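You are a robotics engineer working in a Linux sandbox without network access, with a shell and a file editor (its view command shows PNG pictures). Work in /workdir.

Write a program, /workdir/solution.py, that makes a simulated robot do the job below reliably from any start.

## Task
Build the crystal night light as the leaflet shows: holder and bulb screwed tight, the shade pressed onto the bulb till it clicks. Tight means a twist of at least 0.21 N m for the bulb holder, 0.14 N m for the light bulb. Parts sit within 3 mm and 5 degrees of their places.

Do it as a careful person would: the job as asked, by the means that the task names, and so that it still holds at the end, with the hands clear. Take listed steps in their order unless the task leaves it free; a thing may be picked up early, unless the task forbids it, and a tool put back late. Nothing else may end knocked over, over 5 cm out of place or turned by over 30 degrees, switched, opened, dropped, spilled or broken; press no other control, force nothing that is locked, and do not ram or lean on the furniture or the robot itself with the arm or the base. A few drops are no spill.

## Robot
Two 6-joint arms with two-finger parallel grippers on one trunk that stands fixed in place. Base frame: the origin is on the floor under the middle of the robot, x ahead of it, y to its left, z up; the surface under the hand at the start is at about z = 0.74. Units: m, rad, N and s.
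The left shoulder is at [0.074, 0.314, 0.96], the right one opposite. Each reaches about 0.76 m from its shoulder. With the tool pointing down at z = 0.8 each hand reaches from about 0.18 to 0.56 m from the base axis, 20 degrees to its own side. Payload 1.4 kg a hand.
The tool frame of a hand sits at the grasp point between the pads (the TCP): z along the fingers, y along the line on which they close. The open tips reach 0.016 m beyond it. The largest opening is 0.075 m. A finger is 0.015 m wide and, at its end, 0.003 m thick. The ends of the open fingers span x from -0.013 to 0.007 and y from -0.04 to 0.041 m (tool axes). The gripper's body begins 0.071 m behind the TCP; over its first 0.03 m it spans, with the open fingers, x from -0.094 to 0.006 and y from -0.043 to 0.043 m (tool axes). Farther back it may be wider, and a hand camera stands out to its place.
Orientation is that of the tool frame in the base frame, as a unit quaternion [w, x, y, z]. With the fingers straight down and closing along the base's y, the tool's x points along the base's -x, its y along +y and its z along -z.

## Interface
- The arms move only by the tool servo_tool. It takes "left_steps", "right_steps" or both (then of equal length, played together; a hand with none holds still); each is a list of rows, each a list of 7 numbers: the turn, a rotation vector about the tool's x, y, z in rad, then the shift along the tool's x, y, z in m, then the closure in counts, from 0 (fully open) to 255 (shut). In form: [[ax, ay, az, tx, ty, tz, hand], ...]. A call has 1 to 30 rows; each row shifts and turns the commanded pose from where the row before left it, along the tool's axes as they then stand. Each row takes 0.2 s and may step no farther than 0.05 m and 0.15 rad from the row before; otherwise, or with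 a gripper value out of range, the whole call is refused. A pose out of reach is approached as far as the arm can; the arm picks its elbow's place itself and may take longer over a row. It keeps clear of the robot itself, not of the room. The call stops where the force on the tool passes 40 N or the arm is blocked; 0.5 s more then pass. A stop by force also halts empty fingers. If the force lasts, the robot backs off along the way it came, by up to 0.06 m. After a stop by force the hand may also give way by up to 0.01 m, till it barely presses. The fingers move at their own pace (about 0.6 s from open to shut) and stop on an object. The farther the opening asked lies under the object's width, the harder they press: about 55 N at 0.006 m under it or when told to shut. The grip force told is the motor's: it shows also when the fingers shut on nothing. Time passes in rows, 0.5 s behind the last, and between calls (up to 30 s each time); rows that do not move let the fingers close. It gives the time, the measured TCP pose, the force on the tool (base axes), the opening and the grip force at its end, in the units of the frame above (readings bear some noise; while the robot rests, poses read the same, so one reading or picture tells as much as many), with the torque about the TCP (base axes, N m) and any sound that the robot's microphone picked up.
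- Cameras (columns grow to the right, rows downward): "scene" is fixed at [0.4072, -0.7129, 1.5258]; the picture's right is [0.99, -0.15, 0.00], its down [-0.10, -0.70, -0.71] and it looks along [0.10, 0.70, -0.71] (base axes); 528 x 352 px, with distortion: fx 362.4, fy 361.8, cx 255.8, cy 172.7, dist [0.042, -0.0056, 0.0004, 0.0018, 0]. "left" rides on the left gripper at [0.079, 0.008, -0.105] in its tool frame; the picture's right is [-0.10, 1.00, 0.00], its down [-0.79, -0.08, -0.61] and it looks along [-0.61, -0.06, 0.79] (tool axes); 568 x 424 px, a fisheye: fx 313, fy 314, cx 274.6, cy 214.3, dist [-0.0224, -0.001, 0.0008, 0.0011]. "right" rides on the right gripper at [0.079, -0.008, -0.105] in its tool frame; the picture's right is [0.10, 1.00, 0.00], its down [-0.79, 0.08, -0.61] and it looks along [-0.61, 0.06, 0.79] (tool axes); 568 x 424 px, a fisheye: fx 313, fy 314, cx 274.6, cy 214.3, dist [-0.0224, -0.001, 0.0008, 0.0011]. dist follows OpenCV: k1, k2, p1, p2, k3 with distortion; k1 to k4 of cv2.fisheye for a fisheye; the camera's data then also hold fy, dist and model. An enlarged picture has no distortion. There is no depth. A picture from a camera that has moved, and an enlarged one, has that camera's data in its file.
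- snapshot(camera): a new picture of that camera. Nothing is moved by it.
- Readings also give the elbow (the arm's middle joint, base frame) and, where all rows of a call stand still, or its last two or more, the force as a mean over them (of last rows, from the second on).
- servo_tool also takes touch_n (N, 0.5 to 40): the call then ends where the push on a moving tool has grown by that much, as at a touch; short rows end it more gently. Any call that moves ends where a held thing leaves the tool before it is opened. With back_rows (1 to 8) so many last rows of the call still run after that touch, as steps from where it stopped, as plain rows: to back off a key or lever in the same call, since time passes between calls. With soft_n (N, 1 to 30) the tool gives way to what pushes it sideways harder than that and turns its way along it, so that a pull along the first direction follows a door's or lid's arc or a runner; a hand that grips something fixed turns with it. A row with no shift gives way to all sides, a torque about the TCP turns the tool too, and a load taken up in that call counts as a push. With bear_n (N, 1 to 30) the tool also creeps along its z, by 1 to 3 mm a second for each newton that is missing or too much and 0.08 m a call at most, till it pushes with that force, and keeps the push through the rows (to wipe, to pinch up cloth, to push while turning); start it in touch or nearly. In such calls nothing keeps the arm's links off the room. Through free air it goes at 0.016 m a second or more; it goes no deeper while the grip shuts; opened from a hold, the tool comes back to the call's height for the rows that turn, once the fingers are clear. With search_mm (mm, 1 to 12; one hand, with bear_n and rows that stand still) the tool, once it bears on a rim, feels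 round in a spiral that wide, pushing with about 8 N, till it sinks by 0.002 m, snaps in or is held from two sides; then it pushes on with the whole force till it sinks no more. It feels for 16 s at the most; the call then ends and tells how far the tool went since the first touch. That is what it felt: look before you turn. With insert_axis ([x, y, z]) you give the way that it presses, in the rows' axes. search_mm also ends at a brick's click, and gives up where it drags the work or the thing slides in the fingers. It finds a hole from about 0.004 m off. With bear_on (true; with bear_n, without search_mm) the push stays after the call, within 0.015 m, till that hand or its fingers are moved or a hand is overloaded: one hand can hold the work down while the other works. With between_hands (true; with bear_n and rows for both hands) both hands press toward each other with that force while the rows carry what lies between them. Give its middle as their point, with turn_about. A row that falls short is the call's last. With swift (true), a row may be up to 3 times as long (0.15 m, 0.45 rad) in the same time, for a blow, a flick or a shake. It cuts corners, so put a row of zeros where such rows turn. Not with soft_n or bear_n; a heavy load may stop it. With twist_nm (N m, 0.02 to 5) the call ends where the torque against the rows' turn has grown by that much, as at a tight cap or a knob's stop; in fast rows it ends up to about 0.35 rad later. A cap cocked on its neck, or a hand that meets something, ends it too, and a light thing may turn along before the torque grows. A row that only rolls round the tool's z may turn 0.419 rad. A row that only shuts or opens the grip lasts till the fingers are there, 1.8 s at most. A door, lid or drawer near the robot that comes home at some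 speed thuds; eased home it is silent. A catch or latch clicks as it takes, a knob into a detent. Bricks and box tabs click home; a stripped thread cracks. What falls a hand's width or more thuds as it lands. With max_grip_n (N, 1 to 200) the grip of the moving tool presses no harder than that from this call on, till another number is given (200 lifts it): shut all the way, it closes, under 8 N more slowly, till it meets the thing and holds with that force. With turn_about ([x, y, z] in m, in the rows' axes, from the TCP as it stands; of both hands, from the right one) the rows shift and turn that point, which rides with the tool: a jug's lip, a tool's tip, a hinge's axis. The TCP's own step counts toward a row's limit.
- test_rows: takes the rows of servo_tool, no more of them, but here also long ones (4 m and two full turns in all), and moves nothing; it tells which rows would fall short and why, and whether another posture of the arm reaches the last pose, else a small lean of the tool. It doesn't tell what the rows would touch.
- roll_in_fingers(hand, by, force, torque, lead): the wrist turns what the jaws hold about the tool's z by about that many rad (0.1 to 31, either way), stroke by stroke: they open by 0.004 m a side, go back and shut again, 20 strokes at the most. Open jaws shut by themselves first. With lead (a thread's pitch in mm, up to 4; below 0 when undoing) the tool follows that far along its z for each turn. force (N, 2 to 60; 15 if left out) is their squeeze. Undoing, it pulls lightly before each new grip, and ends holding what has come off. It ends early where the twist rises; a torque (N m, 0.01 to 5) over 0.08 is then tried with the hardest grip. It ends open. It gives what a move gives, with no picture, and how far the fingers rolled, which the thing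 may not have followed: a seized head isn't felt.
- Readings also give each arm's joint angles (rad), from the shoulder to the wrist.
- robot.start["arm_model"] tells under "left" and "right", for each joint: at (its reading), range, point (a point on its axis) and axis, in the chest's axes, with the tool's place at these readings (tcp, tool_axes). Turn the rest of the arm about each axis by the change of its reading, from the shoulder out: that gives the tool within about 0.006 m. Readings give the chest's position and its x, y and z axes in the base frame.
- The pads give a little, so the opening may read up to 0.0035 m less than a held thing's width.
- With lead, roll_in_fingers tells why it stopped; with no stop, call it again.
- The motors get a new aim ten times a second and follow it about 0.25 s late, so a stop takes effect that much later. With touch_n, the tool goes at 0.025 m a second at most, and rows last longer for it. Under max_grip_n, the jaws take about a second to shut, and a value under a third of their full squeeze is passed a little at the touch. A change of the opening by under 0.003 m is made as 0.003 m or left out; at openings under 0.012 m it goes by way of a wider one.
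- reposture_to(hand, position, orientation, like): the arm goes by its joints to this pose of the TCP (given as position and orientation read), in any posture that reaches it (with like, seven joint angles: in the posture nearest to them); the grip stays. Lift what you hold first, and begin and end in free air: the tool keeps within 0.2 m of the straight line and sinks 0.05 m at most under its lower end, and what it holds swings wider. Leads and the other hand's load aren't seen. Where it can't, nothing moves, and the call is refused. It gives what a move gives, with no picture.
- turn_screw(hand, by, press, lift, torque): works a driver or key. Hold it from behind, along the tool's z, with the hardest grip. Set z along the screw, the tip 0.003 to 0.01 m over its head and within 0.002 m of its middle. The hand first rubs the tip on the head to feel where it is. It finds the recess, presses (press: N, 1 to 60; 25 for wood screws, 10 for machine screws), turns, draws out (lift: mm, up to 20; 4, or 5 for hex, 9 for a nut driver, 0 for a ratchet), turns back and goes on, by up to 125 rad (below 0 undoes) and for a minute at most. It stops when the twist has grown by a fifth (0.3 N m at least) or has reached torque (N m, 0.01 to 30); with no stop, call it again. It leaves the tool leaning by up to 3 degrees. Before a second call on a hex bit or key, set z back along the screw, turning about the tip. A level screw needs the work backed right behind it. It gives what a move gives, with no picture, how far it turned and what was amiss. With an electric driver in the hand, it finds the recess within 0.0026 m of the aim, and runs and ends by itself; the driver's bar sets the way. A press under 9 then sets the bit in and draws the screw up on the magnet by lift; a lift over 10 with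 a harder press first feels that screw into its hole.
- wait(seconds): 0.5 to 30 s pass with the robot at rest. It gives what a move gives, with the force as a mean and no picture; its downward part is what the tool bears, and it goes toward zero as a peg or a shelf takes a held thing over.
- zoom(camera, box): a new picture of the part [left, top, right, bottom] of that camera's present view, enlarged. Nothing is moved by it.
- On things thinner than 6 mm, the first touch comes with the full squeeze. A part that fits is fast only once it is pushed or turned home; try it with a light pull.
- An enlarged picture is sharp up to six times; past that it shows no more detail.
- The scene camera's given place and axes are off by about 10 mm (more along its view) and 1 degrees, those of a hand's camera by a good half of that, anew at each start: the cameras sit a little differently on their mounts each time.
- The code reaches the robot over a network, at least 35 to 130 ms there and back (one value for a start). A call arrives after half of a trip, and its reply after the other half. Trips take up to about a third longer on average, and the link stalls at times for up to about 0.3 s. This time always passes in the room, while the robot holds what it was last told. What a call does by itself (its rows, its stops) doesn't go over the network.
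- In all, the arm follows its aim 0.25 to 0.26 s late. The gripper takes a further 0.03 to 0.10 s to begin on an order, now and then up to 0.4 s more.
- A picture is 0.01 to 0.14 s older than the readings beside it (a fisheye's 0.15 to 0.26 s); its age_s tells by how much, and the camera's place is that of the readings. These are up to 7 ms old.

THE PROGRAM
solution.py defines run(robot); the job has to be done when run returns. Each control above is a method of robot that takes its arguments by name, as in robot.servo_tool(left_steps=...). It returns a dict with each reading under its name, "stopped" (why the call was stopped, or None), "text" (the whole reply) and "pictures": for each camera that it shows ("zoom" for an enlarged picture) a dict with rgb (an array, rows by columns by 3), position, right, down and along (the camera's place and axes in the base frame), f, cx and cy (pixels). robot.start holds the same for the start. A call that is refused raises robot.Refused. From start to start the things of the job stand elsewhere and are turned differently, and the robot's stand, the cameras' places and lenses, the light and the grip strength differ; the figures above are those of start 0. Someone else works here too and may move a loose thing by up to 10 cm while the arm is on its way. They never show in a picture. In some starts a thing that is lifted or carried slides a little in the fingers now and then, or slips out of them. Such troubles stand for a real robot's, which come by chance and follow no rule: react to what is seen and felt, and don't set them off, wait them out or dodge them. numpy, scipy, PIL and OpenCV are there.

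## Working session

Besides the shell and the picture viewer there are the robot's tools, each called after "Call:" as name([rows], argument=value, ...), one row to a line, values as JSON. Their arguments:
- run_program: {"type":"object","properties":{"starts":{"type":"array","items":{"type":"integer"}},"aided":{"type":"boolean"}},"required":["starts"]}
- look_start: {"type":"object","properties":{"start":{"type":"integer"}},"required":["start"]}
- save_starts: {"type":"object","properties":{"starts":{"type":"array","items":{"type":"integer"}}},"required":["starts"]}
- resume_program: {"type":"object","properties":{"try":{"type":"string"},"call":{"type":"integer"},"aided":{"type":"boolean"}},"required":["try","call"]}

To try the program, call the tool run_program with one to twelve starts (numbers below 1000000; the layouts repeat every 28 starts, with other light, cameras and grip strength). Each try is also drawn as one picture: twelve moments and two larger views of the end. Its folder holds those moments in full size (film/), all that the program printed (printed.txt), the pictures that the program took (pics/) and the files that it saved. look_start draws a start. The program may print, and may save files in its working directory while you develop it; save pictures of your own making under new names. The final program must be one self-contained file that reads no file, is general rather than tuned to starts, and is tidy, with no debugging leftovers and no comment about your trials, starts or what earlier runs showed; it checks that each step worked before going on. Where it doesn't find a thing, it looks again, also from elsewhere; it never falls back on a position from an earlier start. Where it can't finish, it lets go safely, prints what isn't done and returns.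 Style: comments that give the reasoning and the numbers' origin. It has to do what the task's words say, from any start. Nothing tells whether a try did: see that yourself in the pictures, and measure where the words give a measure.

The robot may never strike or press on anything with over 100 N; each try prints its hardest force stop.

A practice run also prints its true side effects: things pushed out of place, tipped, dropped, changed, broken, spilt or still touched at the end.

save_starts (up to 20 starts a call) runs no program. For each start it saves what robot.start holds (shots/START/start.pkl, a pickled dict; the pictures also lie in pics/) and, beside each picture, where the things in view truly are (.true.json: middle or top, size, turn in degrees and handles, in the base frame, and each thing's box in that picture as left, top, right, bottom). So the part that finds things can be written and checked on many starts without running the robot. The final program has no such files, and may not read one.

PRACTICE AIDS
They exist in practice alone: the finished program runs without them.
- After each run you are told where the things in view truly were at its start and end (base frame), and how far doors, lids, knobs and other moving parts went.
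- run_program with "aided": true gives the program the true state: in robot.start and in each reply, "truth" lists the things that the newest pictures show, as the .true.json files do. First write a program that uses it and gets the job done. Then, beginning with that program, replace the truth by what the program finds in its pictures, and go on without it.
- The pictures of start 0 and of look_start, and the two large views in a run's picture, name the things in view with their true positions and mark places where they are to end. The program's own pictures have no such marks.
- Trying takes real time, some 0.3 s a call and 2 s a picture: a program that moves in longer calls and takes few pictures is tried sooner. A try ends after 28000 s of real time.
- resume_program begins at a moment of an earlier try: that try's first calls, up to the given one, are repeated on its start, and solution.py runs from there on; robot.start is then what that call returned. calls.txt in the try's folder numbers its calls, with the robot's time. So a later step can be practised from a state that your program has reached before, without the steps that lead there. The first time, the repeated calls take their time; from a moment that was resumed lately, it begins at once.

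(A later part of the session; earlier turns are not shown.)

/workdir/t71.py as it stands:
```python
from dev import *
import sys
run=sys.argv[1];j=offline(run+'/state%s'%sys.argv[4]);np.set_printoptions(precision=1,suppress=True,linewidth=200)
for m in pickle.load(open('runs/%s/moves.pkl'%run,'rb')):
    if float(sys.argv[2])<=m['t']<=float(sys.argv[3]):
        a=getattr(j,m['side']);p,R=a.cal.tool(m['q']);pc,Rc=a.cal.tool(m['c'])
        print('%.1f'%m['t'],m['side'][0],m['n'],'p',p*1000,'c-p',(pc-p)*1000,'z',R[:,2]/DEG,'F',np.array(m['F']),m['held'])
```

```bash
cd /workdir; grep -c TROUBLE runs/052_*/log.txt; grep -h -E "TROUBLE|HEARD thud|UNEXP" runs/052_start{196,197,198,199,201,202,205,207,208,211}/log.txt | cut -c1-150; echo; awk '/STEP 6/,0' runs/052_start203/log.txt | cut -c1-200 | head -70
```

```text
runs/052_start196/log.txt:1
runs/052_start197/log.txt:1
runs/052_start198/log.txt:0
runs/052_start199/log.txt:2
runs/052_start201/log.txt:2
runs/052_start202/log.txt:1
runs/052_start203/log.txt:7
runs/052_start205/log.txt:0
runs/052_start207/log.txt:3
runs/052_start208/log.txt:2
runs/052_start209/log.txt:7
runs/052_start211/log.txt:3
329 TROUBLE the small crystal ball is not where it was
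440 TROUBLE the candle sleeve is not where it was
118 TROUBLE the night light foot is not where it was
344 TROUBLE the small crystal ball is not where it was
324 TROUBLE the drip dish is not where it was
700 TROUBLE the light bulb is not where it was
126 TROUBLE the bronze collar is not where it was
336 TROUBLE the drip dish is not squarely between the fingers
369 TROUBLE the drip dish is not squarely between the fingers
410 TROUBLE the drip dish is not squarely between the fingers
195 TROUBLE the large crystal ball is not where it was
783 TROUBLE the right arm was stopped: stopped in row 5 (right hand): the held thing left the tool; the commanded pose is now the measured one
410 TROUBLE the candle sleeve is not where it was
484 TROUBLE a pose is out of the right arm's reach
556 TROUBLE the night light foot is not where it was

412 ##### STEP 6 call 347 cpu 64
418 #114 sleeve 0.80/1.00 inspect [3.5 5.  0.6] 1.002 2.635
418   margin 0.3518 [0.8, 0.8] 179
422 #115 sleeve 0.78/1.00 inspect [-0.8 -0.8 -0.4] 1.132 179.4
422   margin 0.6884 [0.78, 0.79] 179
428 #116 sleeve 0.84/1.00 inspect [-1.1  0.8  0.3] 1.566 179.2
428   margin 1.08 [0.84, 0.84] 178.4
428 === grasp candle sleeve left  0.3653 (40, np.int64(0)) 40
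428    TRUTH sleeve [256 504 759] t0 y39;
435 #117 sleeve 0.83/1.00 measure [ 1.6  2.3 -2.6] 2.033
437 #118 sleeve 0.45/0.96 measure [-0.4  5.4 -1.9] 37.75
437 === grasp candle sleeve left  0.42 (40, np.int64(0)) 3.439
437    TRUTH sleeve [263 509 756] t70 y50;
443 #119 sleeve 0.18/0.95 measure [-4.1  7.3 16. ] 17.7
443 TROUBLE the candle sleeve is not where it was
443 LOCATE candle sleeve
449 #122 sleeve 0.23/1.00 comb [210.1 628.7 707.1]
449 #123 sleeve 0.27/1.00 comb [411.7 529.  749.9]
449 #124 sleeve 0.13/1.00 comb [341.8 531.7 763. ]
456 #126 sleeve 0.51/1.00 comb [271.6 422.5 813.8]
456 #127 sleeve 0.27/1.00 new [265.5 417.2 828.1] 88.26 72.52 0.506 0.6
456 #128 sleeve 0.24/1.00 comb [337.4 493.1 730.6]
462 #130 sleeve 0.34/0.42 comb [316.9 470.  748.7]
468 #131 sleeve 0.43/1.00 new [654.9   6.4 749.9] 90.85 -5.381 0.4916 0.56
472 #133 sleeve 0.35/1.00 new [661.2   7.6 748.2] 88.89 -7.131 0.4713 0.56
480 #137 sleeve 0.40/1.00 new [658.7  -8.4 758.2] 96.9 1.047 0.5325 0.56
483 #139 sleeve 0.33/1.00 new [653.7  -4.7 755. ] 90.16 -0.05201 0.4639 0.56
486 #141 sleeve 0.30/1.00 new [ 233.  -138.6  782.1] 90.22 31.56 0.5719 0.56
520 TROUBLE the candle sleeve can't be found
520 LOCATE candle sleeve
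526 #156 sleeve 0.19/1.00 comb [209.7 629.1 712.6]
526 #157 sleeve 0.27/1.00 comb [360.5 506.3 797.6]
526 #158 sleeve 0.12/1.00 comb [339.8 530.7 765.8]
533 #160 sleeve 0.51/1.00 comb [287.2 431.8 752.5]
533 #161 sleeve 0.27/1.00 new [279.4 431.9 751.1] 88.32 -4.449 0.5137 0.6
533 #162 sleeve 0.28/1.00 comb [341.5 496.7 721.8]
539 #164 sleeve 0.35/0.52 comb [318.1 468.2 764.2]
548 #166 sleeve 0.36/1.00 new [655.5  -1.6 749.7] 90.74 -5.563 0.4627 0.56
557 #170 sleeve 0.33/1.00 new [644.7  19.1 766.6] 92.72 10.69 0.4864 0.56
560 #172 sleeve 0.34/1.00 new [657.   -9.2 756.5] 93.2 0.514 0.4757 0.56
562 #174 sleeve 0.27/1.00 new [ 232.7 -140.   782. ] 90.06 31.48 0.6126 0.56
562 #175 sleeve 0.37/1.00 new [660.4   5.5 750.4] 88.91 -4.98 0.4865 0.56
597 TROUBLE the candle sleeve can't be found
597 LOCATE candle sleeve
603 #190 sleeve 0.17/1.00 comb [209.2 622.8 705.9]
603 #191 sleeve 0.26/1.00 comb [329.5 516.4 776.2]
603 #192 sleeve 0.14/1.00 comb [339.9 531.  764.1]
609 #194 sleeve 0.43/1.00 comb [266.4 455.4 827.7]
609 #195 sleeve 0.25/1.00 comb [342.7 482.3 733.6]
615 #197 sleeve 0.49/0.45 comb [314.5 468.8 719.7]
624 #199 sleeve 0.38/1.00 new [654.8  -1.2 749.8] 91.14 -5.529 0.4632 0.56
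633 #203 sleeve 0.38/1.00 new [659.3  -8.4 758. ] 96.98 0.8359 0.519 0.56
635 #205 sleeve 0.37/1.00 new [663.3   8.5 748.3] 92.34 -7.421 0.4741 0.56
638 #207 sleeve 0.30/1.00 new [ 232.7 -129.5  781.5] 91.73 30.44 0.619 0.56
673 TROUBLE the candle sleeve can't be found
673 LOCATE candle sleeve
679 #222 sleeve 0.21/1.00 comb [212.  614.5 725.4]
679 #223 sleeve 0.28/1.00 comb [325.5 524.3 759.3]
679 #224 sleeve 0.11/1.00 comb [341.4 531.7 762.7]
685 #226 sleeve 0.43/1.00 comb [265.5 453.7 830.2]
685 #227 sleeve 0.27/1.00 comb [337.2 492.7 730.8]
690 #229 sleeve 0.34/0.76 comb [317.1 466.1 758.5]
697 #230 sleeve 0.39/1.00 new [637.1  15.8 755.5] 91.45 0.02376 0.4645 0.56
700 #232 sleeve 0.37/1.00 new [656.7  -2.9 748. ] 88.49 -7.49 0.4628 0.56
708 #236 sleeve 0.36/1.00 new [662.6   9.5 750.1] 88.24 -5.455 0.5153 0.56
711 #238 sleeve 0.35/1.00 new [662.2   8.6 749.1] 87.48 -6.713 0.4581 0.56
748 TROUBLE the candle sleeve can't be found
748 LOCATE candle sleeve
754 #254 sleeve 0.34/1.00 comb [213.5 623.8 727.5]
754 #255 sleeve 0.27/1.00 comb [348.  534.  739.4]
```

```bash
cd /workdir && awk '/STEP 3/,0' runs/052_start209/log.txt | cut -c1-200 | head -70; cat src/i_build.py
```

```text
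211 ##### STEP 3 call 185 cpu 40
211 === drag left [338.2 139.2 737.1] [320.  120.  737.1] 0.1 64 8.322 6.349
215 #74 t foot 0.67/0.62 measure [-6.4 -6.2  0.2] 0.6845
220 #75 rod 1.00/1.00 shaft [  5.7   0.6 112.6]
223   rod gripped 0.0096
226   dragged [10.6  4.9  2.7] [-8.5 -3.9  0. ]
226    TRUTH t foot [319 133 839] t1 y1;
227   dragged [6.3 2.6 3.9] [-13.5  -6.    0. ]
227    TRUTH t foot [314 130 840] t3 y2;
234 #76 t foot 0.67/0.63 measure [-6.   6.8 -0.5] 1.171
234    TRUTH t foot [317 132 838] t0 y2;
242 #78 s bead 0.95/1.00 inspect [ 7.  -0.1  2.7] 0.2485 1.069
242   margin 0.501 [0.95, 0.94] 0.2485
242 === grasp brass bead left  1.674 (40, np.int64(4)) 40
242    TRUTH s bead [536 308 754] t0 y-95;
249 #79 s bead 0.94/1.00 measure [ 8.6 -0.1 -5.1] 0.398
251 #80 s bead 0.96/1.00 measure [ 1.   0.5 -0.9] 0.02203
252 #81 s bead 0.95/1.00 measure [0.7 0.2 0.2] 0.1584
258 at grasp [ 0.3 -1.1 -0.7]
259 gripped 0.0231 14.6
261 #82 s bead 0.91/0.87 hold [ 0.2 -0.   0.2] 0.8397 [ 1.9 -0.  12.8] 39.78 -0.8384
261 way 0.4677 -40 0.002
265 #83 s bead 0.95/0.87 hold [ 0.1  0.  -0.1] 0.06094 [ 2.   0.  12.7] 39.73 -0.8642
265   thread -0.4052 0.7016
265 #84 rod 0.87/1.00 rod [-3.9  0.2  0.1] [-0.1  0.4]
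271   step 0.012 [ 0.7  0.5 12.3]
271 #85 s bead 0.95/0.87 hold [-0.  0.  0.] 0.01549 [ 2.   0.  12.7] 39.74 -0.8506
271   thread -0.5336 0.3889
271 #86 rod 0.89/1.00 rod [0.8 0.1 0.8] [-0.1  0.5]
271   step 0.009 [-0.   0.4 11.5]
274   down [0.4 0.8 0.9]
274    TRUTH t foot [317 132 838] t0 y2; s bead [317 132 933] t2 y-158;
274 #87 s bead 0.95/0.87 hold [ 0. -0. -0.] 0.06186 [ 2.   0.  12.6] 39.68 -0.8285
280   pivot 15 [ 5.9 -1.   1.4] 0.0234
282   seat [10.2 -2.2  6.9] 0.0234
284    TRUTH t foot [317 132 838] t0 y2; s bead [318 132 824] t0 y-158;
284 #88 s bead 0.55/0.77 on lamp [-13.1  -7.6   3.7]
284 TROUBLE the brass bead is not where it was
284 #89 s bead 0.55/0.77 on lamp [-12.8  -7.6   3.8]
284 LOCATE brass bead
291 #90 pshade 0.79/1.00 new [402.5 -36.1 797.6] 8.034 -1.549 0.8008 0.6
294 #92 pshade 0.80/0.78 new [401.6 -36.5 795.5] 7.69 -3.346 0.7196 0.6
294 #94 s bead 0.80/0.83 comb [312.3 131.1 824.9]
294 #95 s bead 0.79/0.18 comb [322.6 106.7 769.1]
294 #96 s bead 0.51/0.27 comb [328.2 171.8 727.9]
294 #97 s bead 0.00/0.00 comb [355.8 121.8 699.5]
294 #98 s bead 0.62/0.32 comb [388.8  -7.1 709.6]
294 #99 s bead 0.03/1.00 comb [344.6 192.4 779.6]
303 #100 pshade 0.31/1.00 new [225.9 336.9 779.8] 103.6 -8.491 0.4368 0.8326
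303 #102 s bead 0.37/0.62 comb [341.2 167.9 746.7]
303 #103 s bead 0.35/1.00 comb [259.2 176.4 791.4]
303 #104 s bead 0.31/0.88 comb [370.2 157.9 694.3]
310 #106 s bead 0.42/0.54 comb [343.  167.7 704.1]
310 #107 s bead 0.13/1.00 comb [377.8 267.  762. ]
324 #110 pshade 0.89/1.00 new [403.6 -33.2 795.1] 7.574 -3.6 0.793 0.6
342 #116 t bulb 0.73/1.00 new [233.  -98.  741.4] 66.12 -24.5 0.6938 0.6
345 #118 pshade 0.85/1.00 new [366.3 -24.7 774.5] 4.334 -21.06 0.856 0.6
345 #119 s bead 0.47/1.00 new [255.7 195.1 758. ] 37.73 8.007 0.7666 0.56
345 #121 s bead 0.00/0.00 comb [361.6  47.6 704.8]
349 #122 pshade 0.30/0.61 new [651.3  36.5 861.4] 105.8 69.8 0.5448 0.8826
349 #123 l ball 0.30/1.00 new [645.5 187.1 769.6] 2.005 8.836 0.5096 0.7899
349 #124 s bead 0.50/1.00 new [272.  155.4 737.3] 86.64 -18.93 0.6815 0.56
354 #126 t bulb 0.80/1.00 new [213.2 -77.  773.8] 68.3 12.34 0.7142 0.6
354 #127 t bulb 0.27/1.00 new [ 156.5 -151.5  776.6] 66.72 18.96 0.5427 0.8347
354 #128 s bead 0.53/1.00 new [ 738.6 -417.6  735.8] 41.8 -19.17 0.6626 0.56
358 #130 pshade 0.89/1.00 new [356.    1.2 794.3] 1.72 1.436 0.8525 0.6
358 #131 pshade 0.34/0.88 new [ 390.5 -726.7  751.4] 6.42 -46.2 0.4451 0.9174
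363 #133 pshade 0.28/1.00 new [588.3  85.7 790.5] 103.6 -2.223 0.4918 0.9174
363 #134 s bead 0.44/1.00 new [629.5 116.7 725.6] 44.79 -29.71 0.7764 0.56
363 #135 s bead 0.52/1.00 new [370.8  26.2 739.1] 98.6 -12.81 0.6244 0.56
# ----------------------------------------------------------------------------------------------
# Placing the foot and stacking the parts on its rod
# ----------------------------------------------------------------------------------------------
def pivot_needed(hold, depth):
    """How far the hand has to lean over so that a rod that deep through the part misses the gripper."""
    for by in np.arange(0, 60, 1) * DEG:
        rod = hold.centre + np.linspace(0, depth, 30)[:, None] * pivoted(hold, by).axis
        if np.min(np.linalg.norm(rod[:, None] - BODY[:, :3], axis=2) - BODY[:, 3]) > 0.015:
            return by
    return by


class Builder(Hands):
    def __init__(self, robot):
        super().__init__(robot)
        self.missed = []  # headings from which the next part has not gone on

    def leeway(self, spots):
        """The room that the foot would have at those places: to the boards and the table's edge, and to the parts."""
        edges = [b.outside(spots) for b in self.room.boards] + [spots[..., 0] - self.room.front]
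        parts = [np.linalg.norm(flat(spots - t.centre), axis=-1) - (s.radius if s is SHADE else s.reach)
                 for s, t in self.room.things.items() if s not in self.lamp]
        return np.min(edges, 0) - FOOT.radius, np.min(parts + [1 + 0 * edges[0]], 0) - FOOT.radius

    def site_cost(self, spots):
        """How badly a place suits the lamp, about 1 for each centimetre.

        From the arms' kinematics: the shade can be pressed with 25 N up to 0.42 m from a first joint,
        the right hand turns far enough up to 0.5 m, and the left gets over the rod up to 0.55 m.
        """
        left, right = self.left.span(spots), self.right.span(spots)
        edges, parts = self.leeway(spots)
        return (100 * (over_by(np.minimum(left, right), 0.42) + over_by(right, 0.5) + over_by(left, 0.55)
                       + over_by(0.34, np.minimum(left, right)) + over_by(0.3, spots[..., 0]) + over_by(0.015, edges))
                + 40 * (over_by(right, 0.42) + over_by(left, 0.5) + over_by(0.04, parts)) + 300 * over_by(0.0, edges))

    def plan_drag(self, site):
        """An arm, a hold on the rod and a heading with which the foot can be drawn to that site."""
        foot, plans = self.room.things[FOOT], []
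        top = HEIGHTS[self.lamp[-1]] + self.lamp[-1].top if self.lamp[1:] else 0
        stops = np.linspace(foot.centre, site, 6)
        # Held higher than 0.1 m, the foot would tip before it slides.
        for arm, height, lean, aside in product((self.right, self.left), (0.07, 0.085, 0.1), (64, 70), range(-60, 61, 15)):
            hold, yaw = hold_at(foot, lean * DEG, height, SEATS[0]), arm.heading(stops[3]) + aside * DEG
            p, rot = upright(hold, stops, yaw)
            q = arm.cal.joints(np.r_[[p[0] - 0.05 * unit(flat(rot[:, 2])) + 0.02 * UP], p, [p[-1] - 0.04 * unit(flat(rot[:, 2]))]], rot)
            if height > top + 0.02 and joint_room(q).min() > 0.12:
                gap = arm.clearance(q, 0.05, self.lamp).min()
                if gap > 0.01:
                    cost = 30 * height + 150 * over_by(0.025, gap) + 3 * over_by(0.4, joint_room(q).min()) + abs(aside) / 100
                    plans.append((cost, arm, hold, yaw))
        return min(plans, key=lambda plan: plan[0])[1:] if plans else None

    def plan_site(self):
        """A better site that the foot can be drawn to in a straight line, and how; None if there is none."""
        here = self.room.things[FOOT].centre
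        x, y = np.meshgrid(np.arange(0.26, 0.52, 0.01), np.arange(-0.24, 0.24, 0.01))
        sites = np.c_[x.ravel(), y.ravel(), [here[2]] * x.size]
        edges, parts = self.leeway(np.linspace(here, sites, 16))
        clear = (edges.min(0) >= min(0.006, edges[0, 0] - 0.001)) & (parts.min(0) >= min(0.012, parts[0, 0] - 0.001))
        cost = np.where(clear, self.site_cost(sites) + 4 * np.linalg.norm(sites - here, axis=1), np.inf)
        for n in np.argsort(cost)[:40:3]:
            if cost[n] < self.site_cost(here) - 1.5:
                plan = self.plan_drag(sites[n])
                if plan:
                    return (sites[n],) + plan
        return None

    def view_lamp(self, arm):
        """Finds the foot anew from near."""
        foot = self.room.things[FOOT]
        if next(self.close_looks(arm, foot, FROM_ABOVE[3:]), None):
            self.measure(arm, foot, 0.02, 0.45)

    def place_foot(self):
        """Draws the foot by its rod to where both arms can work on the lamp, unless it stands there."""
        for _ in range(3):
            for shape in LOOKS:  # the hand sweeps low over the table, so nothing may lie there unknown
                if not self.knows(shape):
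                    self.locate(shape)
            plan = self.plan_site()
            if not plan:
                return
            site, arm, hold, yaw = plan
            foot, height = hold.thing, (SEATS[0] - hold.centre) @ hold.axis
            self.say("=== drag", arm.side, foot.centre * 1000, site * 1000, height, lean_of(hold.axis) / DEG, self.site_cost(foot.centre), self.site_cost(site))
            arm.other.park()
            self.view_lamp(arm)
            p, rot = upright(hold, foot.centre, yaw)
            back = -unit(flat(rot[:, 2]))
            arm.closure = closure_for(0.05)
            arm.travel(arm.reach(p + 0.05 * back + 0.02 * UP, rot), rest=2)
            view = self.close_up(arm, SHAFT, foot.centre + (height + 0.01) * UP, 0.015)
            fit = self.match(view, SHAFT, foot.centre + (height + 0.01) * UP, [UP], 0.012, 0.02)
            self.show(view, [fit], "shaft", (fit.centre - foot.centre) * 1000)
            if fit.score < 0.6:
                raise Lost(FOOT)
            arm.line(*upright(hold, foot.centre, yaw), 0.015)
            arm.grip(0, 40)
            self.say("  rod gripped", arm.opening)
            if abs(arm.opening - 0.009) > 0.0035:
                raise Lost(FOOT)
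            # The soft arm trails by a centimetre or two under the foot's friction, so it aims that far ahead.
            ahead = np.zeros(3)
            for stop in list(np.linspace(foot.centre, site, 2 + int(norm(site - foot.centre) / 0.04))[1:]) + [site]:
                arm.line(*upright(hold, stop + ahead, yaw), 0.01)
                p, rot = arm.pose()
                self.shift_lamp(p + rot @ SEATS[0])
                ahead += np.clip(0.8 * flat(stop - foot.centre), -0.015, 0.015)
                self.say("  dragged", (p + rot @ SEATS[0] - stop - height * UP) * 1000, ahead * 1000)
                self.truth(FOOT)
            arm.relax()
            arm.grip(0.05)
            arm.back_off(0.04 * back + 0.01 * UP)
            self.view_lamp(arm)
            self.truth(FOOT)

    def way_down(self, hold):
        """The cost of taking a part down the rod in that hold, the best heading for it, and how far
        over its seat it must be let go so that the hand stays clear of what lies around."""
        arm, shape, foot = self.left, hold.thing.shape, self.room.things[FOOT].centre
        if abs(lean_of(hold.axis) - np.mean(GRIPS[shape].leans)) > np.ptp(GRIPS[shape].leans) / 2 + 0.1:
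            return np.inf, 0, 0
        late = pivoted(hold, pivot_needed(hold, ROD_TOP - HEIGHTS[shape]))
        gaps, best = np.array([0.002, 0.012, 0.022, 0.035, 0.06]), (np.inf, 0, 0)
        for yaw in arm.heading(foot) + np.arange(-70, 71, 10) * DEG:
            top = arm.cal.joints(*upright(hold, foot + (ROD_TOP + 0.025 - shape.bottom) * UP, yaw))
            p, rot = upright(late, foot + HEIGHTS[shape] * UP, yaw)
            p = p + gaps[:, None] * UP
            q = arm.cal.joints(np.array([p, p - (shape.radius + 0.022) * unit(flat(rot[:, 2])) + 0.012 * UP]), rot)
            room = min(joint_room(top), joint_room(q).min())
            if room > 0.06:
                clear = arm.clearance(q, GRIPS[shape].opening, self.lamp + [shape], load=False).min(0)
                cost = np.where(clear > 0.005, 40 * gaps + 50 * over_by(0.02, clear), np.inf)
                cost += 4 * over_by(0.35, room) + 0.5 * abs(yaw - arm.heading(foot)) + abs(lean_of(hold.axis) - 42 * DEG)
                cost += sum(abs(yaw - failed) < 25 * DEG for failed in self.missed)  # from elsewhere the rod may show better
                best = min(best, (cost.min(), yaw, gaps[cost.argmin()]))
        return best

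    def thread(self):
        """Slips the part in the left hand over the rod and guides it down to its seat."""
        arm, hold = self.left, self.left.held
        shape = hold.thing.shape
        cost, yaw, gap = self.way_down(hold)
        self.say("way", cost, (yaw - arm.heading(self.room.things[FOOT].centre)) / DEG, gap)
        if not np.isfinite(cost):
            raise Trouble("the %s sits badly in the fingers" % shape.name)
        tip = np.r_[self.room.things[FOOT].centre[:2], self.rod_tip[2]]
        self.missed.append(yaw)

        def over(height):
            """The pose that holds the part's lower end at that height over the rod's tip."""
            return upright(hold, tip + (height - shape.bottom) * UP, yaw)

        arm.travel(arm.reach(*over(0.025)), rest=2)
        for height, doubt, level in ((0.012, 0.014, 0.0015), (0.009, 0.003, 0.0008)):
            self.check_hold(arm, min(doubt, 0.005))
            tip = self.find_rod(arm, tip, doubt)
            if doubt > 0.01:
                arm.line(*over(0.014), 0.012)
            arm.poise(*over(0), hold.end(), height, level)
            self.say("  step", height, (arm.pose()[0] + arm.pose()[1] @ hold.end() - tip) * 1000)
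        miss = arm.sink(*over(-0.011), hold.end())
        self.say("  down", miss * 1000)
        self.truth(shape, FOOT)
        # A part that has missed the tip slides off it, holds the hand back or gives way in the fingers.
        if norm(miss[:2]) > 0.005 or over_by(miss[2], 0) + self.check_hold(arm, 0.003) > 0.006:
            arm.back_off(0.035 * UP, 0.012)
            raise Trouble("the %s has not gone onto the rod" % shape.name)
        self.rod_tip, self.missed = tip, []
        seat = HEIGHTS[shape] + gap - ROD_TOP + shape.bottom
        try:
            by = pivot_needed(hold, ROD_TOP - HEIGHTS[shape])
            if by:
                # With a light grip the hand can lean over, while the rod keeps the part upright.
                height = max(seat, shape.bottom - 0.05)
                arm.line(*over(height), 0.008)
                arm.grip(0, 6)
                hold.axis = pivoted(hold, by).axis
                arm.line(*over(height), 0.02, hold.centre, swing_step=0.05)
                self.say("  pivot", by / DEG, (arm.pose()[0] - over(height)[0]) * 1000, arm.opening)
            arm.line(*over(seat), 0.012)
            self.say("  seat", (arm.pose()[0] - over(seat)[0]) * 1000, arm.opening)
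        finally:
            arm.held = None
            hold.thing.centre, hold.thing.axis, hold.thing.score = tip + (HEIGHTS[shape] - ROD_TOP) * UP, UP, 0
            arm.grip(GRIPS[shape].opening)
            arm.back_off(0.012 * UP - (shape.radius + 0.022) * unit(flat(arm.pose()[1][:, 2])))
        self.truth(shape, FOOT)
        if not self.seen_on_lamp(arm, shape):
            raise Lost(shape)

    def seen_on_lamp(self, arm, shape, raised=0.0):
        """Tells whether a part that was last at the lamp sits on it, about raised (m) over its final
        height.  If so, it counts as part of the lamp from now on."""
        foot, thing = self.room.things[FOOT].centre, self.room.things.get(shape)
        if not thing or norm(flat(thing.centre - foot)) > 0.03:
            return False
        place = np.r_[foot[:2], TABLE + HEIGHTS[shape] + raised]
        for _ in chain([None] * bool(arm.sees(place)), self.close_looks(arm, Thing(shape, place, UP), FROM_THE_SIDE)):
            view = self.close_up(arm, shape, place, 0.012)
            fit = self.match(view, shape, place, [UP], 0.012, 0.03)
            self.show(view, [fit], "on lamp", (fit.centre - place) * 1000)
            # So far over the table the calibration leaves heights unsure by up to a centimetre.
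            if fit.score > 0.55 and fit.shown > 0.35 and abs(fit.centre[2] - place[2]) < 0.011 and norm(flat(fit.centre - place)) < 0.014:
                self.room.things[shape] = Thing(shape, fit.centre, UP)
                self.lamp.append(shape)
                self.shift_lamp(fit.centre)
                return True
        return False

    def stack(self, shape):
        """Puts the next part on the rod."""
        if not self.knows(FOOT):
            self.locate(FOOT)
        if self.knows(shape) or not self.seen_on_lamp(self.left, shape):
            if not self.left.held:
                self.place_foot()
            self.fetch(self.left, shape, lambda hold: self.way_down(hold)[0])
            self.right.park()
            self.thread()
```

```bash
cd /workdir && cat src/h_hands.py; python3 t71.py 052_start203 427 445 1 2>&1 | cut -c1-220; python3 - <<'E'
import cv2,numpy as np
ims=[cv2.resize(cv2.imread('runs/052_start203/d%03d.jpg'%k),(420,420)) for k in (116,117,118,119)]
cv2.imwrite('v/a.png',np.hstack(ims))
E
```

```text
# ----------------------------------------------------------------------------------------------
# Taking things and putting them down
# ----------------------------------------------------------------------------------------------
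ANY_LEAN = np.array([-130, 131]) * DEG
# Where on the pads (x, z) the part may sit, from the safest place to the corner of the fingers.
SEATS = np.array([(-2, 0, 4), (-1, 0, 8), (0, 0, 10), (0.8, 0, 11.5), (1.4, 0, 12.5), (2, 0, 13.4)]) * 1e-3


class Grasp:
    def __init__(self, p, rot, hold, cost=0.0, seat=0, cramped=False):
        self.p, self.rot, self.hold, self.cost, self.cramped = p, rot, hold, cost, cramped
        self.kind = (round(lean_of(hold.axis) / DEG), seat)  # grasps of one kind hold the part alike


class Hands(Finder):
    def __init__(self, robot):
        super().__init__(robot)
        self.tried = {}

    def grasps(self, arm, thing, leans):
        """The ways to take a thing at such leans that are in reach and clear of the rest, cheapest first."""
        shape, grip = thing.shape, GRIPS[thing.shape]
        ends = [thing.axis, -thing.axis] if grip.either_end else [thing.axis]
        yaws = np.array([turn(UP * a) for a in np.arange(0, 360, 10) * DEG])
        local = (yaws[:, None] @ np.array([attitude(0, a) for a in np.arange(*leans, 5 * DEG)])).reshape(-1, 3, 3)
        rot = np.concatenate([np.c_[np.array(across(a)).T, a] @ local for a in ends])
        axis = np.repeat(ends, len(local), 0)
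        keep = (rot[:, 2, 2] < 0.05) & (np.abs(rot[:, 2, 1]) < 0.3) & (joint_room(arm.cal.joints(thing.centre, rot)) > -0.1)
        i, k = np.repeat(np.flatnonzero(keep), len(SEATS)), np.tile(np.arange(len(SEATS)), keep.sum())
        rot, axis = rot[i], axis[i]
        p = thing.centre + axis * grip.place - np.einsum("nij,nj->ni", rot, SEATS[k])
        q = arm.cal.joints(p, rot)
        room = np.minimum(joint_room(q), joint_room(arm.cal.joints(p + 0.045 * UP, rot)))
        rot, axis, p, q, room, k = (a[room > 0.08] for a in (rot, axis, p, q, room, k))
        if not len(q):
            return []
        centres, radii = arm.spheres(q, grip.opening, load=False)
        tips = np.r_[TIPS, np.zeros(len(radii) - len(TIPS), bool)]
        floor = self.room.floor_distance_at(thing, centres) - radii
        others = self.room.distance(centres, [shape]) - radii
        itself = (thing.distance(centres) - radii).min(1)
        low, near, far = floor[:, tips].min(1), others[:, tips].min(1), np.minimum(floor, others)[:, ~tips].min(1)
        # Where there is no better way, the hand may brush what lies around.
        lack = np.max([2 * over_by(0.0008, low), over_by(0.001, near), over_by(0.004, far), 2 * over_by(0.001, itself)], 0)
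        cost = (0.25 * k + 300 * over_by(0.0025, low) + 400 * over_by(0.006, near) + 100 * over_by(0.02, far) + 2000 * lack
                + 4 * over_by(0.4, room) + 4 * np.abs(rot[:, 2, 1]) + 0.3 * np.abs(q[:, 5]))
        for failed in self.tried.get(shape, []):  # a grasp that has not worked is not tried again soon
            cost += 1.5 * (np.linalg.norm(rot - failed, axis=(1, 2)) < 0.5)
        return [Grasp(p[n], rot[n], Hold(thing, rot[n].T @ (thing.centre - p[n]), rot[n].T @ axis[n]), cost[n], k[n], lack[n] > 0.001)
                for n in np.argsort(cost) if lack[n] < 0.005]

    def take(self, arm, grasp):
        """Goes over the thing, looks at it on the way down, grips it and lifts it.

        It stops short and gives False if the robot won't go down there, or if the thing, seen from near,
        is turned otherwise than planned.
        """
        thing, rot, seat = grasp.hold.thing, grasp.rot, grasp.hold.centre
        grip, planned = GRIPS[thing.shape], thing.axis
        sign = np.sign(planned @ rot @ grasp.hold.axis)
        self.tried.setdefault(thing.shape, []).append(rot)
        arm.closure = closure_for(grip.opening)
        arm.travel(arm.reach(grasp.p + 0.045 * UP, rot), rest=2)
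        if not arm.allows([arm.reach(grasp.p, rot)]):
            return False
        for height, doubt, least in ((0.016, 0.012, 0.5), (0.004, 0.004, 0.4)):
            self.measure(arm, thing, doubt, least)
            if angle(thing.axis, planned) > 10 * DEG:
                self.tried[thing.shape].pop()
                return False
            arm.line(thing.centre - rot @ seat + height * UP, rot, 0.012)
        self.measure(arm, thing, 0.003, 0.4)
        arm.settle(thing.centre - rot @ seat, rot, seat, 0.0012, 0.0009, 0.035)
        self.say("at grasp", (arm.pose()[0] + arm.pose()[1] @ seat - thing.centre) * 1000)
        arm.grip(0, grip.force)
        self.say("gripped", arm.opening, arm.reply[arm.side + "_grasp_force"])
        if abs(arm.opening - grip.width + 0.001) > 0.0035:
            raise Trouble("the %s is not squarely between the fingers" % thing.shape.name)
        p, rot = arm.pose()
        arm.held = Hold(thing, rot.T @ (thing.centre - p) * [1, 0, 1], unit(rot.T @ thing.axis * sign * [1, 0, 1]))
        arm.back_off(0.04 * UP)
        self.check_hold(arm)
        self.tried[thing.shape].pop()
        return True

    def let_go(self, arm):
        arm.grip(GRIPS[arm.unload().shape].opening)

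    def free_spots(self, arm, thing):
        """Level places with room round them, those that suit the arm and lie near the thing first."""
        x, y = np.meshgrid(np.arange(max(0.26, self.room.front + 0.07), 0.56, 0.02), np.arange(-0.46, 0.46, 0.02))
        spots = np.c_[x.ravel(), y.ravel(), [TABLE + 0.012] * x.size]
        edges = np.min([np.abs(b.outside(spots)) for b in self.room.boards], 0)
        space = self.room.distance(spots, [thing.shape]) - thing.shape.reach
        cost = (10 * np.abs(arm.span(spots) - 0.37) + 60 * over_by(0.05, space) + 10 * over_by(0.12, np.abs(spots[:, 1]))
                + 2 * np.linalg.norm(flat(thing.centre - spots), axis=1))
        found = []
        for n in np.argsort(cost):
            if edges[n] > thing.shape.reach + 0.005 and space[n] > 0.02 and all(norm(spots[n] - s) > 0.06 for s in found):
                found.append(spots[n])
        return [np.r_[s[:2], self.room.level(s)] for s in found[:5]]

    def rests(self, user, thing, tilt):
        """Ways for a thing to rest at free spots: standing if it can, or else lying at that tilt with
        its top as near to the robot's side as the wrist may allow."""
        shape = thing.shape
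        ways = [(0.0, 0)] * (shape is not BULB) + [(tilt, a) for a in (180, 130, -130, 95, -95, 60, -60, 0) if tilt > 0.3]
        spots = self.free_spots(user, thing)
        for tilt, azimuth in ways:
            for spot in spots:
                axis = leaning(tilt, user.heading(spot) + azimuth * DEG)
                yield Thing(shape, spot + shape.depth(axis) * UP, axis)

    def lying_tilt(self, thing):
        """A ball rests at any tilt; a thing that is upside down can only be laid on its side at first."""
        return GRIPS[thing.shape].lying or min(angle(thing.axis, UP), np.pi / 2)

    def best_grasp(self, arm, thing, fitness):
        """The cheapest grasp, counting what the fitness function makes of its hold; None if there is none."""
        grasps = self.grasps(arm, thing, GRIPS[thing.shape].leans)
        holds = {grasp.kind[0]: grasp.hold for grasp in reversed(grasps)}
        # The hold will come out a few degrees off the plan, and should still do then.
        extra = {lean: fitness(hold) + 2 * sum(np.isinf(fitness(pivoted(hold, by * DEG))) for by in (-4, 4))
                 for lean, hold in holds.items()}
        for grasp in grasps:  # a ball's bore is known well enough only once the ball stands on its flat
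            grasp.cost += extra[grasp.kind[0]] + 5 * (thing.shape in BALLS and thing.axis[2] < 0.99)
        return min((g for g in grasps if np.isfinite(g.cost)), key=lambda g: g.cost, default=None)

    def plan_shift(self, user, thing, fitness):
        """An arm, its grasp and its way to put the thing down, so that the user arm can then take it
        for the lamp, with the cost of the worst of the three grasps; failing that, any shift."""
        best = (np.inf, None, None, None)
        for arm in (user, user.other):
            picks = {g.kind: g for g in reversed(self.grasps(arm, thing, ANY_LEAN))}
            for there in self.rests(user, thing, self.lying_tilt(thing)) if picks else ():
                pairs = [(picks[g.kind], g) for g in self.grasps(arm, there, ANY_LEAN) if g.kind in picks]
                if pairs:
                    pick, drop = min(pairs, key=lambda pair: pair[0].cost + pair[1].cost)
                    then = self.best_grasp(user, there, fitness)
                    cost = max(pick.cost, drop.cost, then.cost if then else 20) + 0.5 * (arm is not user)
                    best = min(best, (cost, arm, pick, drop), key=lambda plan: plan[0])
                    if cost < max(2.5, pick.cost + 0.6):
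                        return best
        return best

    def put_down(self, arm, there, rot):
        """Sets the thing in the hand down at that place, with the tool turned about like rot."""
        hold, shape = arm.held, there.shape
        axis, hand = there.axis * np.sign(there.axis @ rot @ hold.axis), hand_spheres(GRIPS[shape].opening)
        level = self.room.level(there.centre)

        def over(height):
            """The pose in which the thing, or else the hand, is that far over the surface."""
            now = swing(rot @ hold.axis, axis) @ rot if angle(rot @ hold.axis, axis) < 0.2 else rot
            depth = max(shape.depth(now @ hold.axis), np.max(hand[:, 3] - (hand[:, :3] - hold.centre) @ now[2]) + 0.001)
            return np.r_[there.centre[:2], level + depth + height] - now @ hold.centre, now

        arm.travel(arm.reach(*over(0.03)), rest=2)
        try:
            self.check_hold(arm)
        except Trouble:
            pass  # the fingers still feel it, and it has to go down all the same
        arm.line(*over(0.006), 0.012)
        arm.settle(*over(0.0), hold.centre, 0.004, 0.001, 0.03, 4)
        self.let_go(arm)
        arm.back_off(0.045 * UP)

    def set_aside(self, arm):
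        """Puts down whatever the hand holds at a free spot, as nearly at rest as the hold allows."""
        hold, shape, options = arm.held, arm.held.thing.shape, []
        self.say("SET ASIDE", shape.name)
        arm.other.park()
        for spot, aside, lean in product(self.free_spots(arm, hold.thing), range(-120, 121, 30), range(-40, 71, 5)):
            rot = attitude(arm.heading(spot) + aside * DEG, lean * DEG)
            axis = rot @ hold.axis
            there = Thing(shape, spot + shape.depth(axis) * UP, axis)
            q = arm.cal.joints(there.centre - rot @ hold.centre + np.outer([0, 0.045], UP), rot)
            if joint_room(q).min() > 0.12:
                tilt = np.arccos(abs(axis[2])) if GRIPS[shape].either_end else angle(axis, UP)
                # It should stand, or else lie, and the hand should not have to let it fall for want of room.
                fall = over_by(0.001, arm.clearance(q[0], GRIPS[shape].opening, load=False))
                cost = 4 * min(tilt + (shape is BULB), abs(tilt - (GRIPS[shape].lying or np.pi / 2)) + 0.3) + 300 * fall
                options.append((cost + 4 * over_by(0.35, joint_room(q).min()) + 0.1 * abs(aside * DEG), there, rot))
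        if not options:
            raise Trouble("there is no place to put the %s down" % shape.name)
        self.put_down(arm, *min(options, key=lambda option: option[0])[1:])

    def examine(self, user, shape):
        """Finds out just how a loose part lies, with the camera that gets nearest to it."""
        if not self.knows(shape):
            self.locate(shape)
        centre = self.room.things[shape].centre
        arm = user.other if user.span(centre) > max(0.68, user.other.span(centre)) else user
        self.look_round(arm, centre)
        (self.inspect_ball if shape in BALLS else self.inspect)(arm, self.room.things[shape])

    def plan_fetch(self, user, thing, fitness, keen):
        """The next move toward getting a part into that hand: an arm, its grasp and, unless that is the
        hold wanted, how to put down again what it takes.  If keen, a poor grasp is bettered by a shift."""
        pick = self.best_grasp(user, thing, fitness)
        plan = (pick.cost if pick else np.inf, user, pick, None)
        if not pick or keen and pick.cost > 3.5:
            shift = self.plan_shift(user, thing, fitness)
            plan = shift if shift[0] + 1 < plan[0] else plan
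        if not plan[2] and thing.shape in BALLS:  # a ball can be brought nearer without regard to its bore
            thing.axis = UP
            plan = self.plan_shift(user, thing, fitness)
        loose = [self.room.things[s] for s in self.neighbours(thing.centre) if s not in (thing.shape, FOOT)]
        for other in sorted(loose, key=lambda t: t.distance(thing.centre)):
            if (not plan[2] or keen and plan[2].cramped) and other.distance(thing.centre) < thing.shape.reach + 0.03:
                self.examine(user, other.shape)  # it may be in the way
                shift = self.plan_shift(user, self.room.things[other.shape], lambda hold: 0.0)
                plan = shift if shift[0] + 2 < plan[0] else plan
        if not plan[2]:
            raise Trouble("there is no way to take the %s" % thing.shape.name)
        self.say("=== grasp", plan[2].hold.thing.shape.name, plan[1].side, "shift" if plan[3] else "", plan[0], plan[2].kind, angle(plan[2].rot[:, 2], -UP) / DEG)
        return plan[1:]

    def fetch(self, user, shape, fitness):
        """Gets a part into that hand, in a hold for which the fitness function gives a finite cost."""
        for arm in (user, user.other):
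            if arm.held and not (arm is user and arm.held.thing.shape is shape and np.isfinite(fitness(arm.held))):
                self.set_aside(arm)
        shifts, examined = 0, False
        for _ in range(8):
            if user.held:
                return
            if not examined:
                self.examine(user, shape)
            arm, pick, drop = self.plan_fetch(user, self.room.things[shape], fitness, shifts < 2)
            self.truth(shape)
            arm.other.park()
            examined = True
            if self.take(arm, pick) and drop:
                self.put_down(arm, drop.hold.thing, drop.rot)
                shifts, examined = shifts + 1, False
        if not user.held:
            raise Trouble("the %s could not be taken" % shape.name)


428.1 l 18 p [257.8 521.4 852.1] c-p [-2.2  8.1 -1.1] z [ -2.2   4.  -57.1] F [-0.2 -1.8 -0.8] False
434.6 l 16 p [250.9 506.2 810.6] c-p [-1.4  4.3  2.5] z [ 36.6  -0.4 -44.1] F [ 0.5  1.  -0.7] False
436.6 l 4 p [255.8 519.3 783.7] c-p [-8.5 -9.3 -8.4] z [ 38.    1.4 -42.8] F [-0.2 -0.8  1.2] False
440.3 l 2 p [258.7 524.2 834.9] c-p [-2.8  0.4  5.5] z [ 38.6   2.3 -42.3] F [ 0.5  0.1 -0.7] False
443.4 l 10 p [255.  517.  808.6] c-p [ 1.4  1.9 -2.1] z [  3.7   0.5 -57.2] F [-1.7 -0.7  0.1] False
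```

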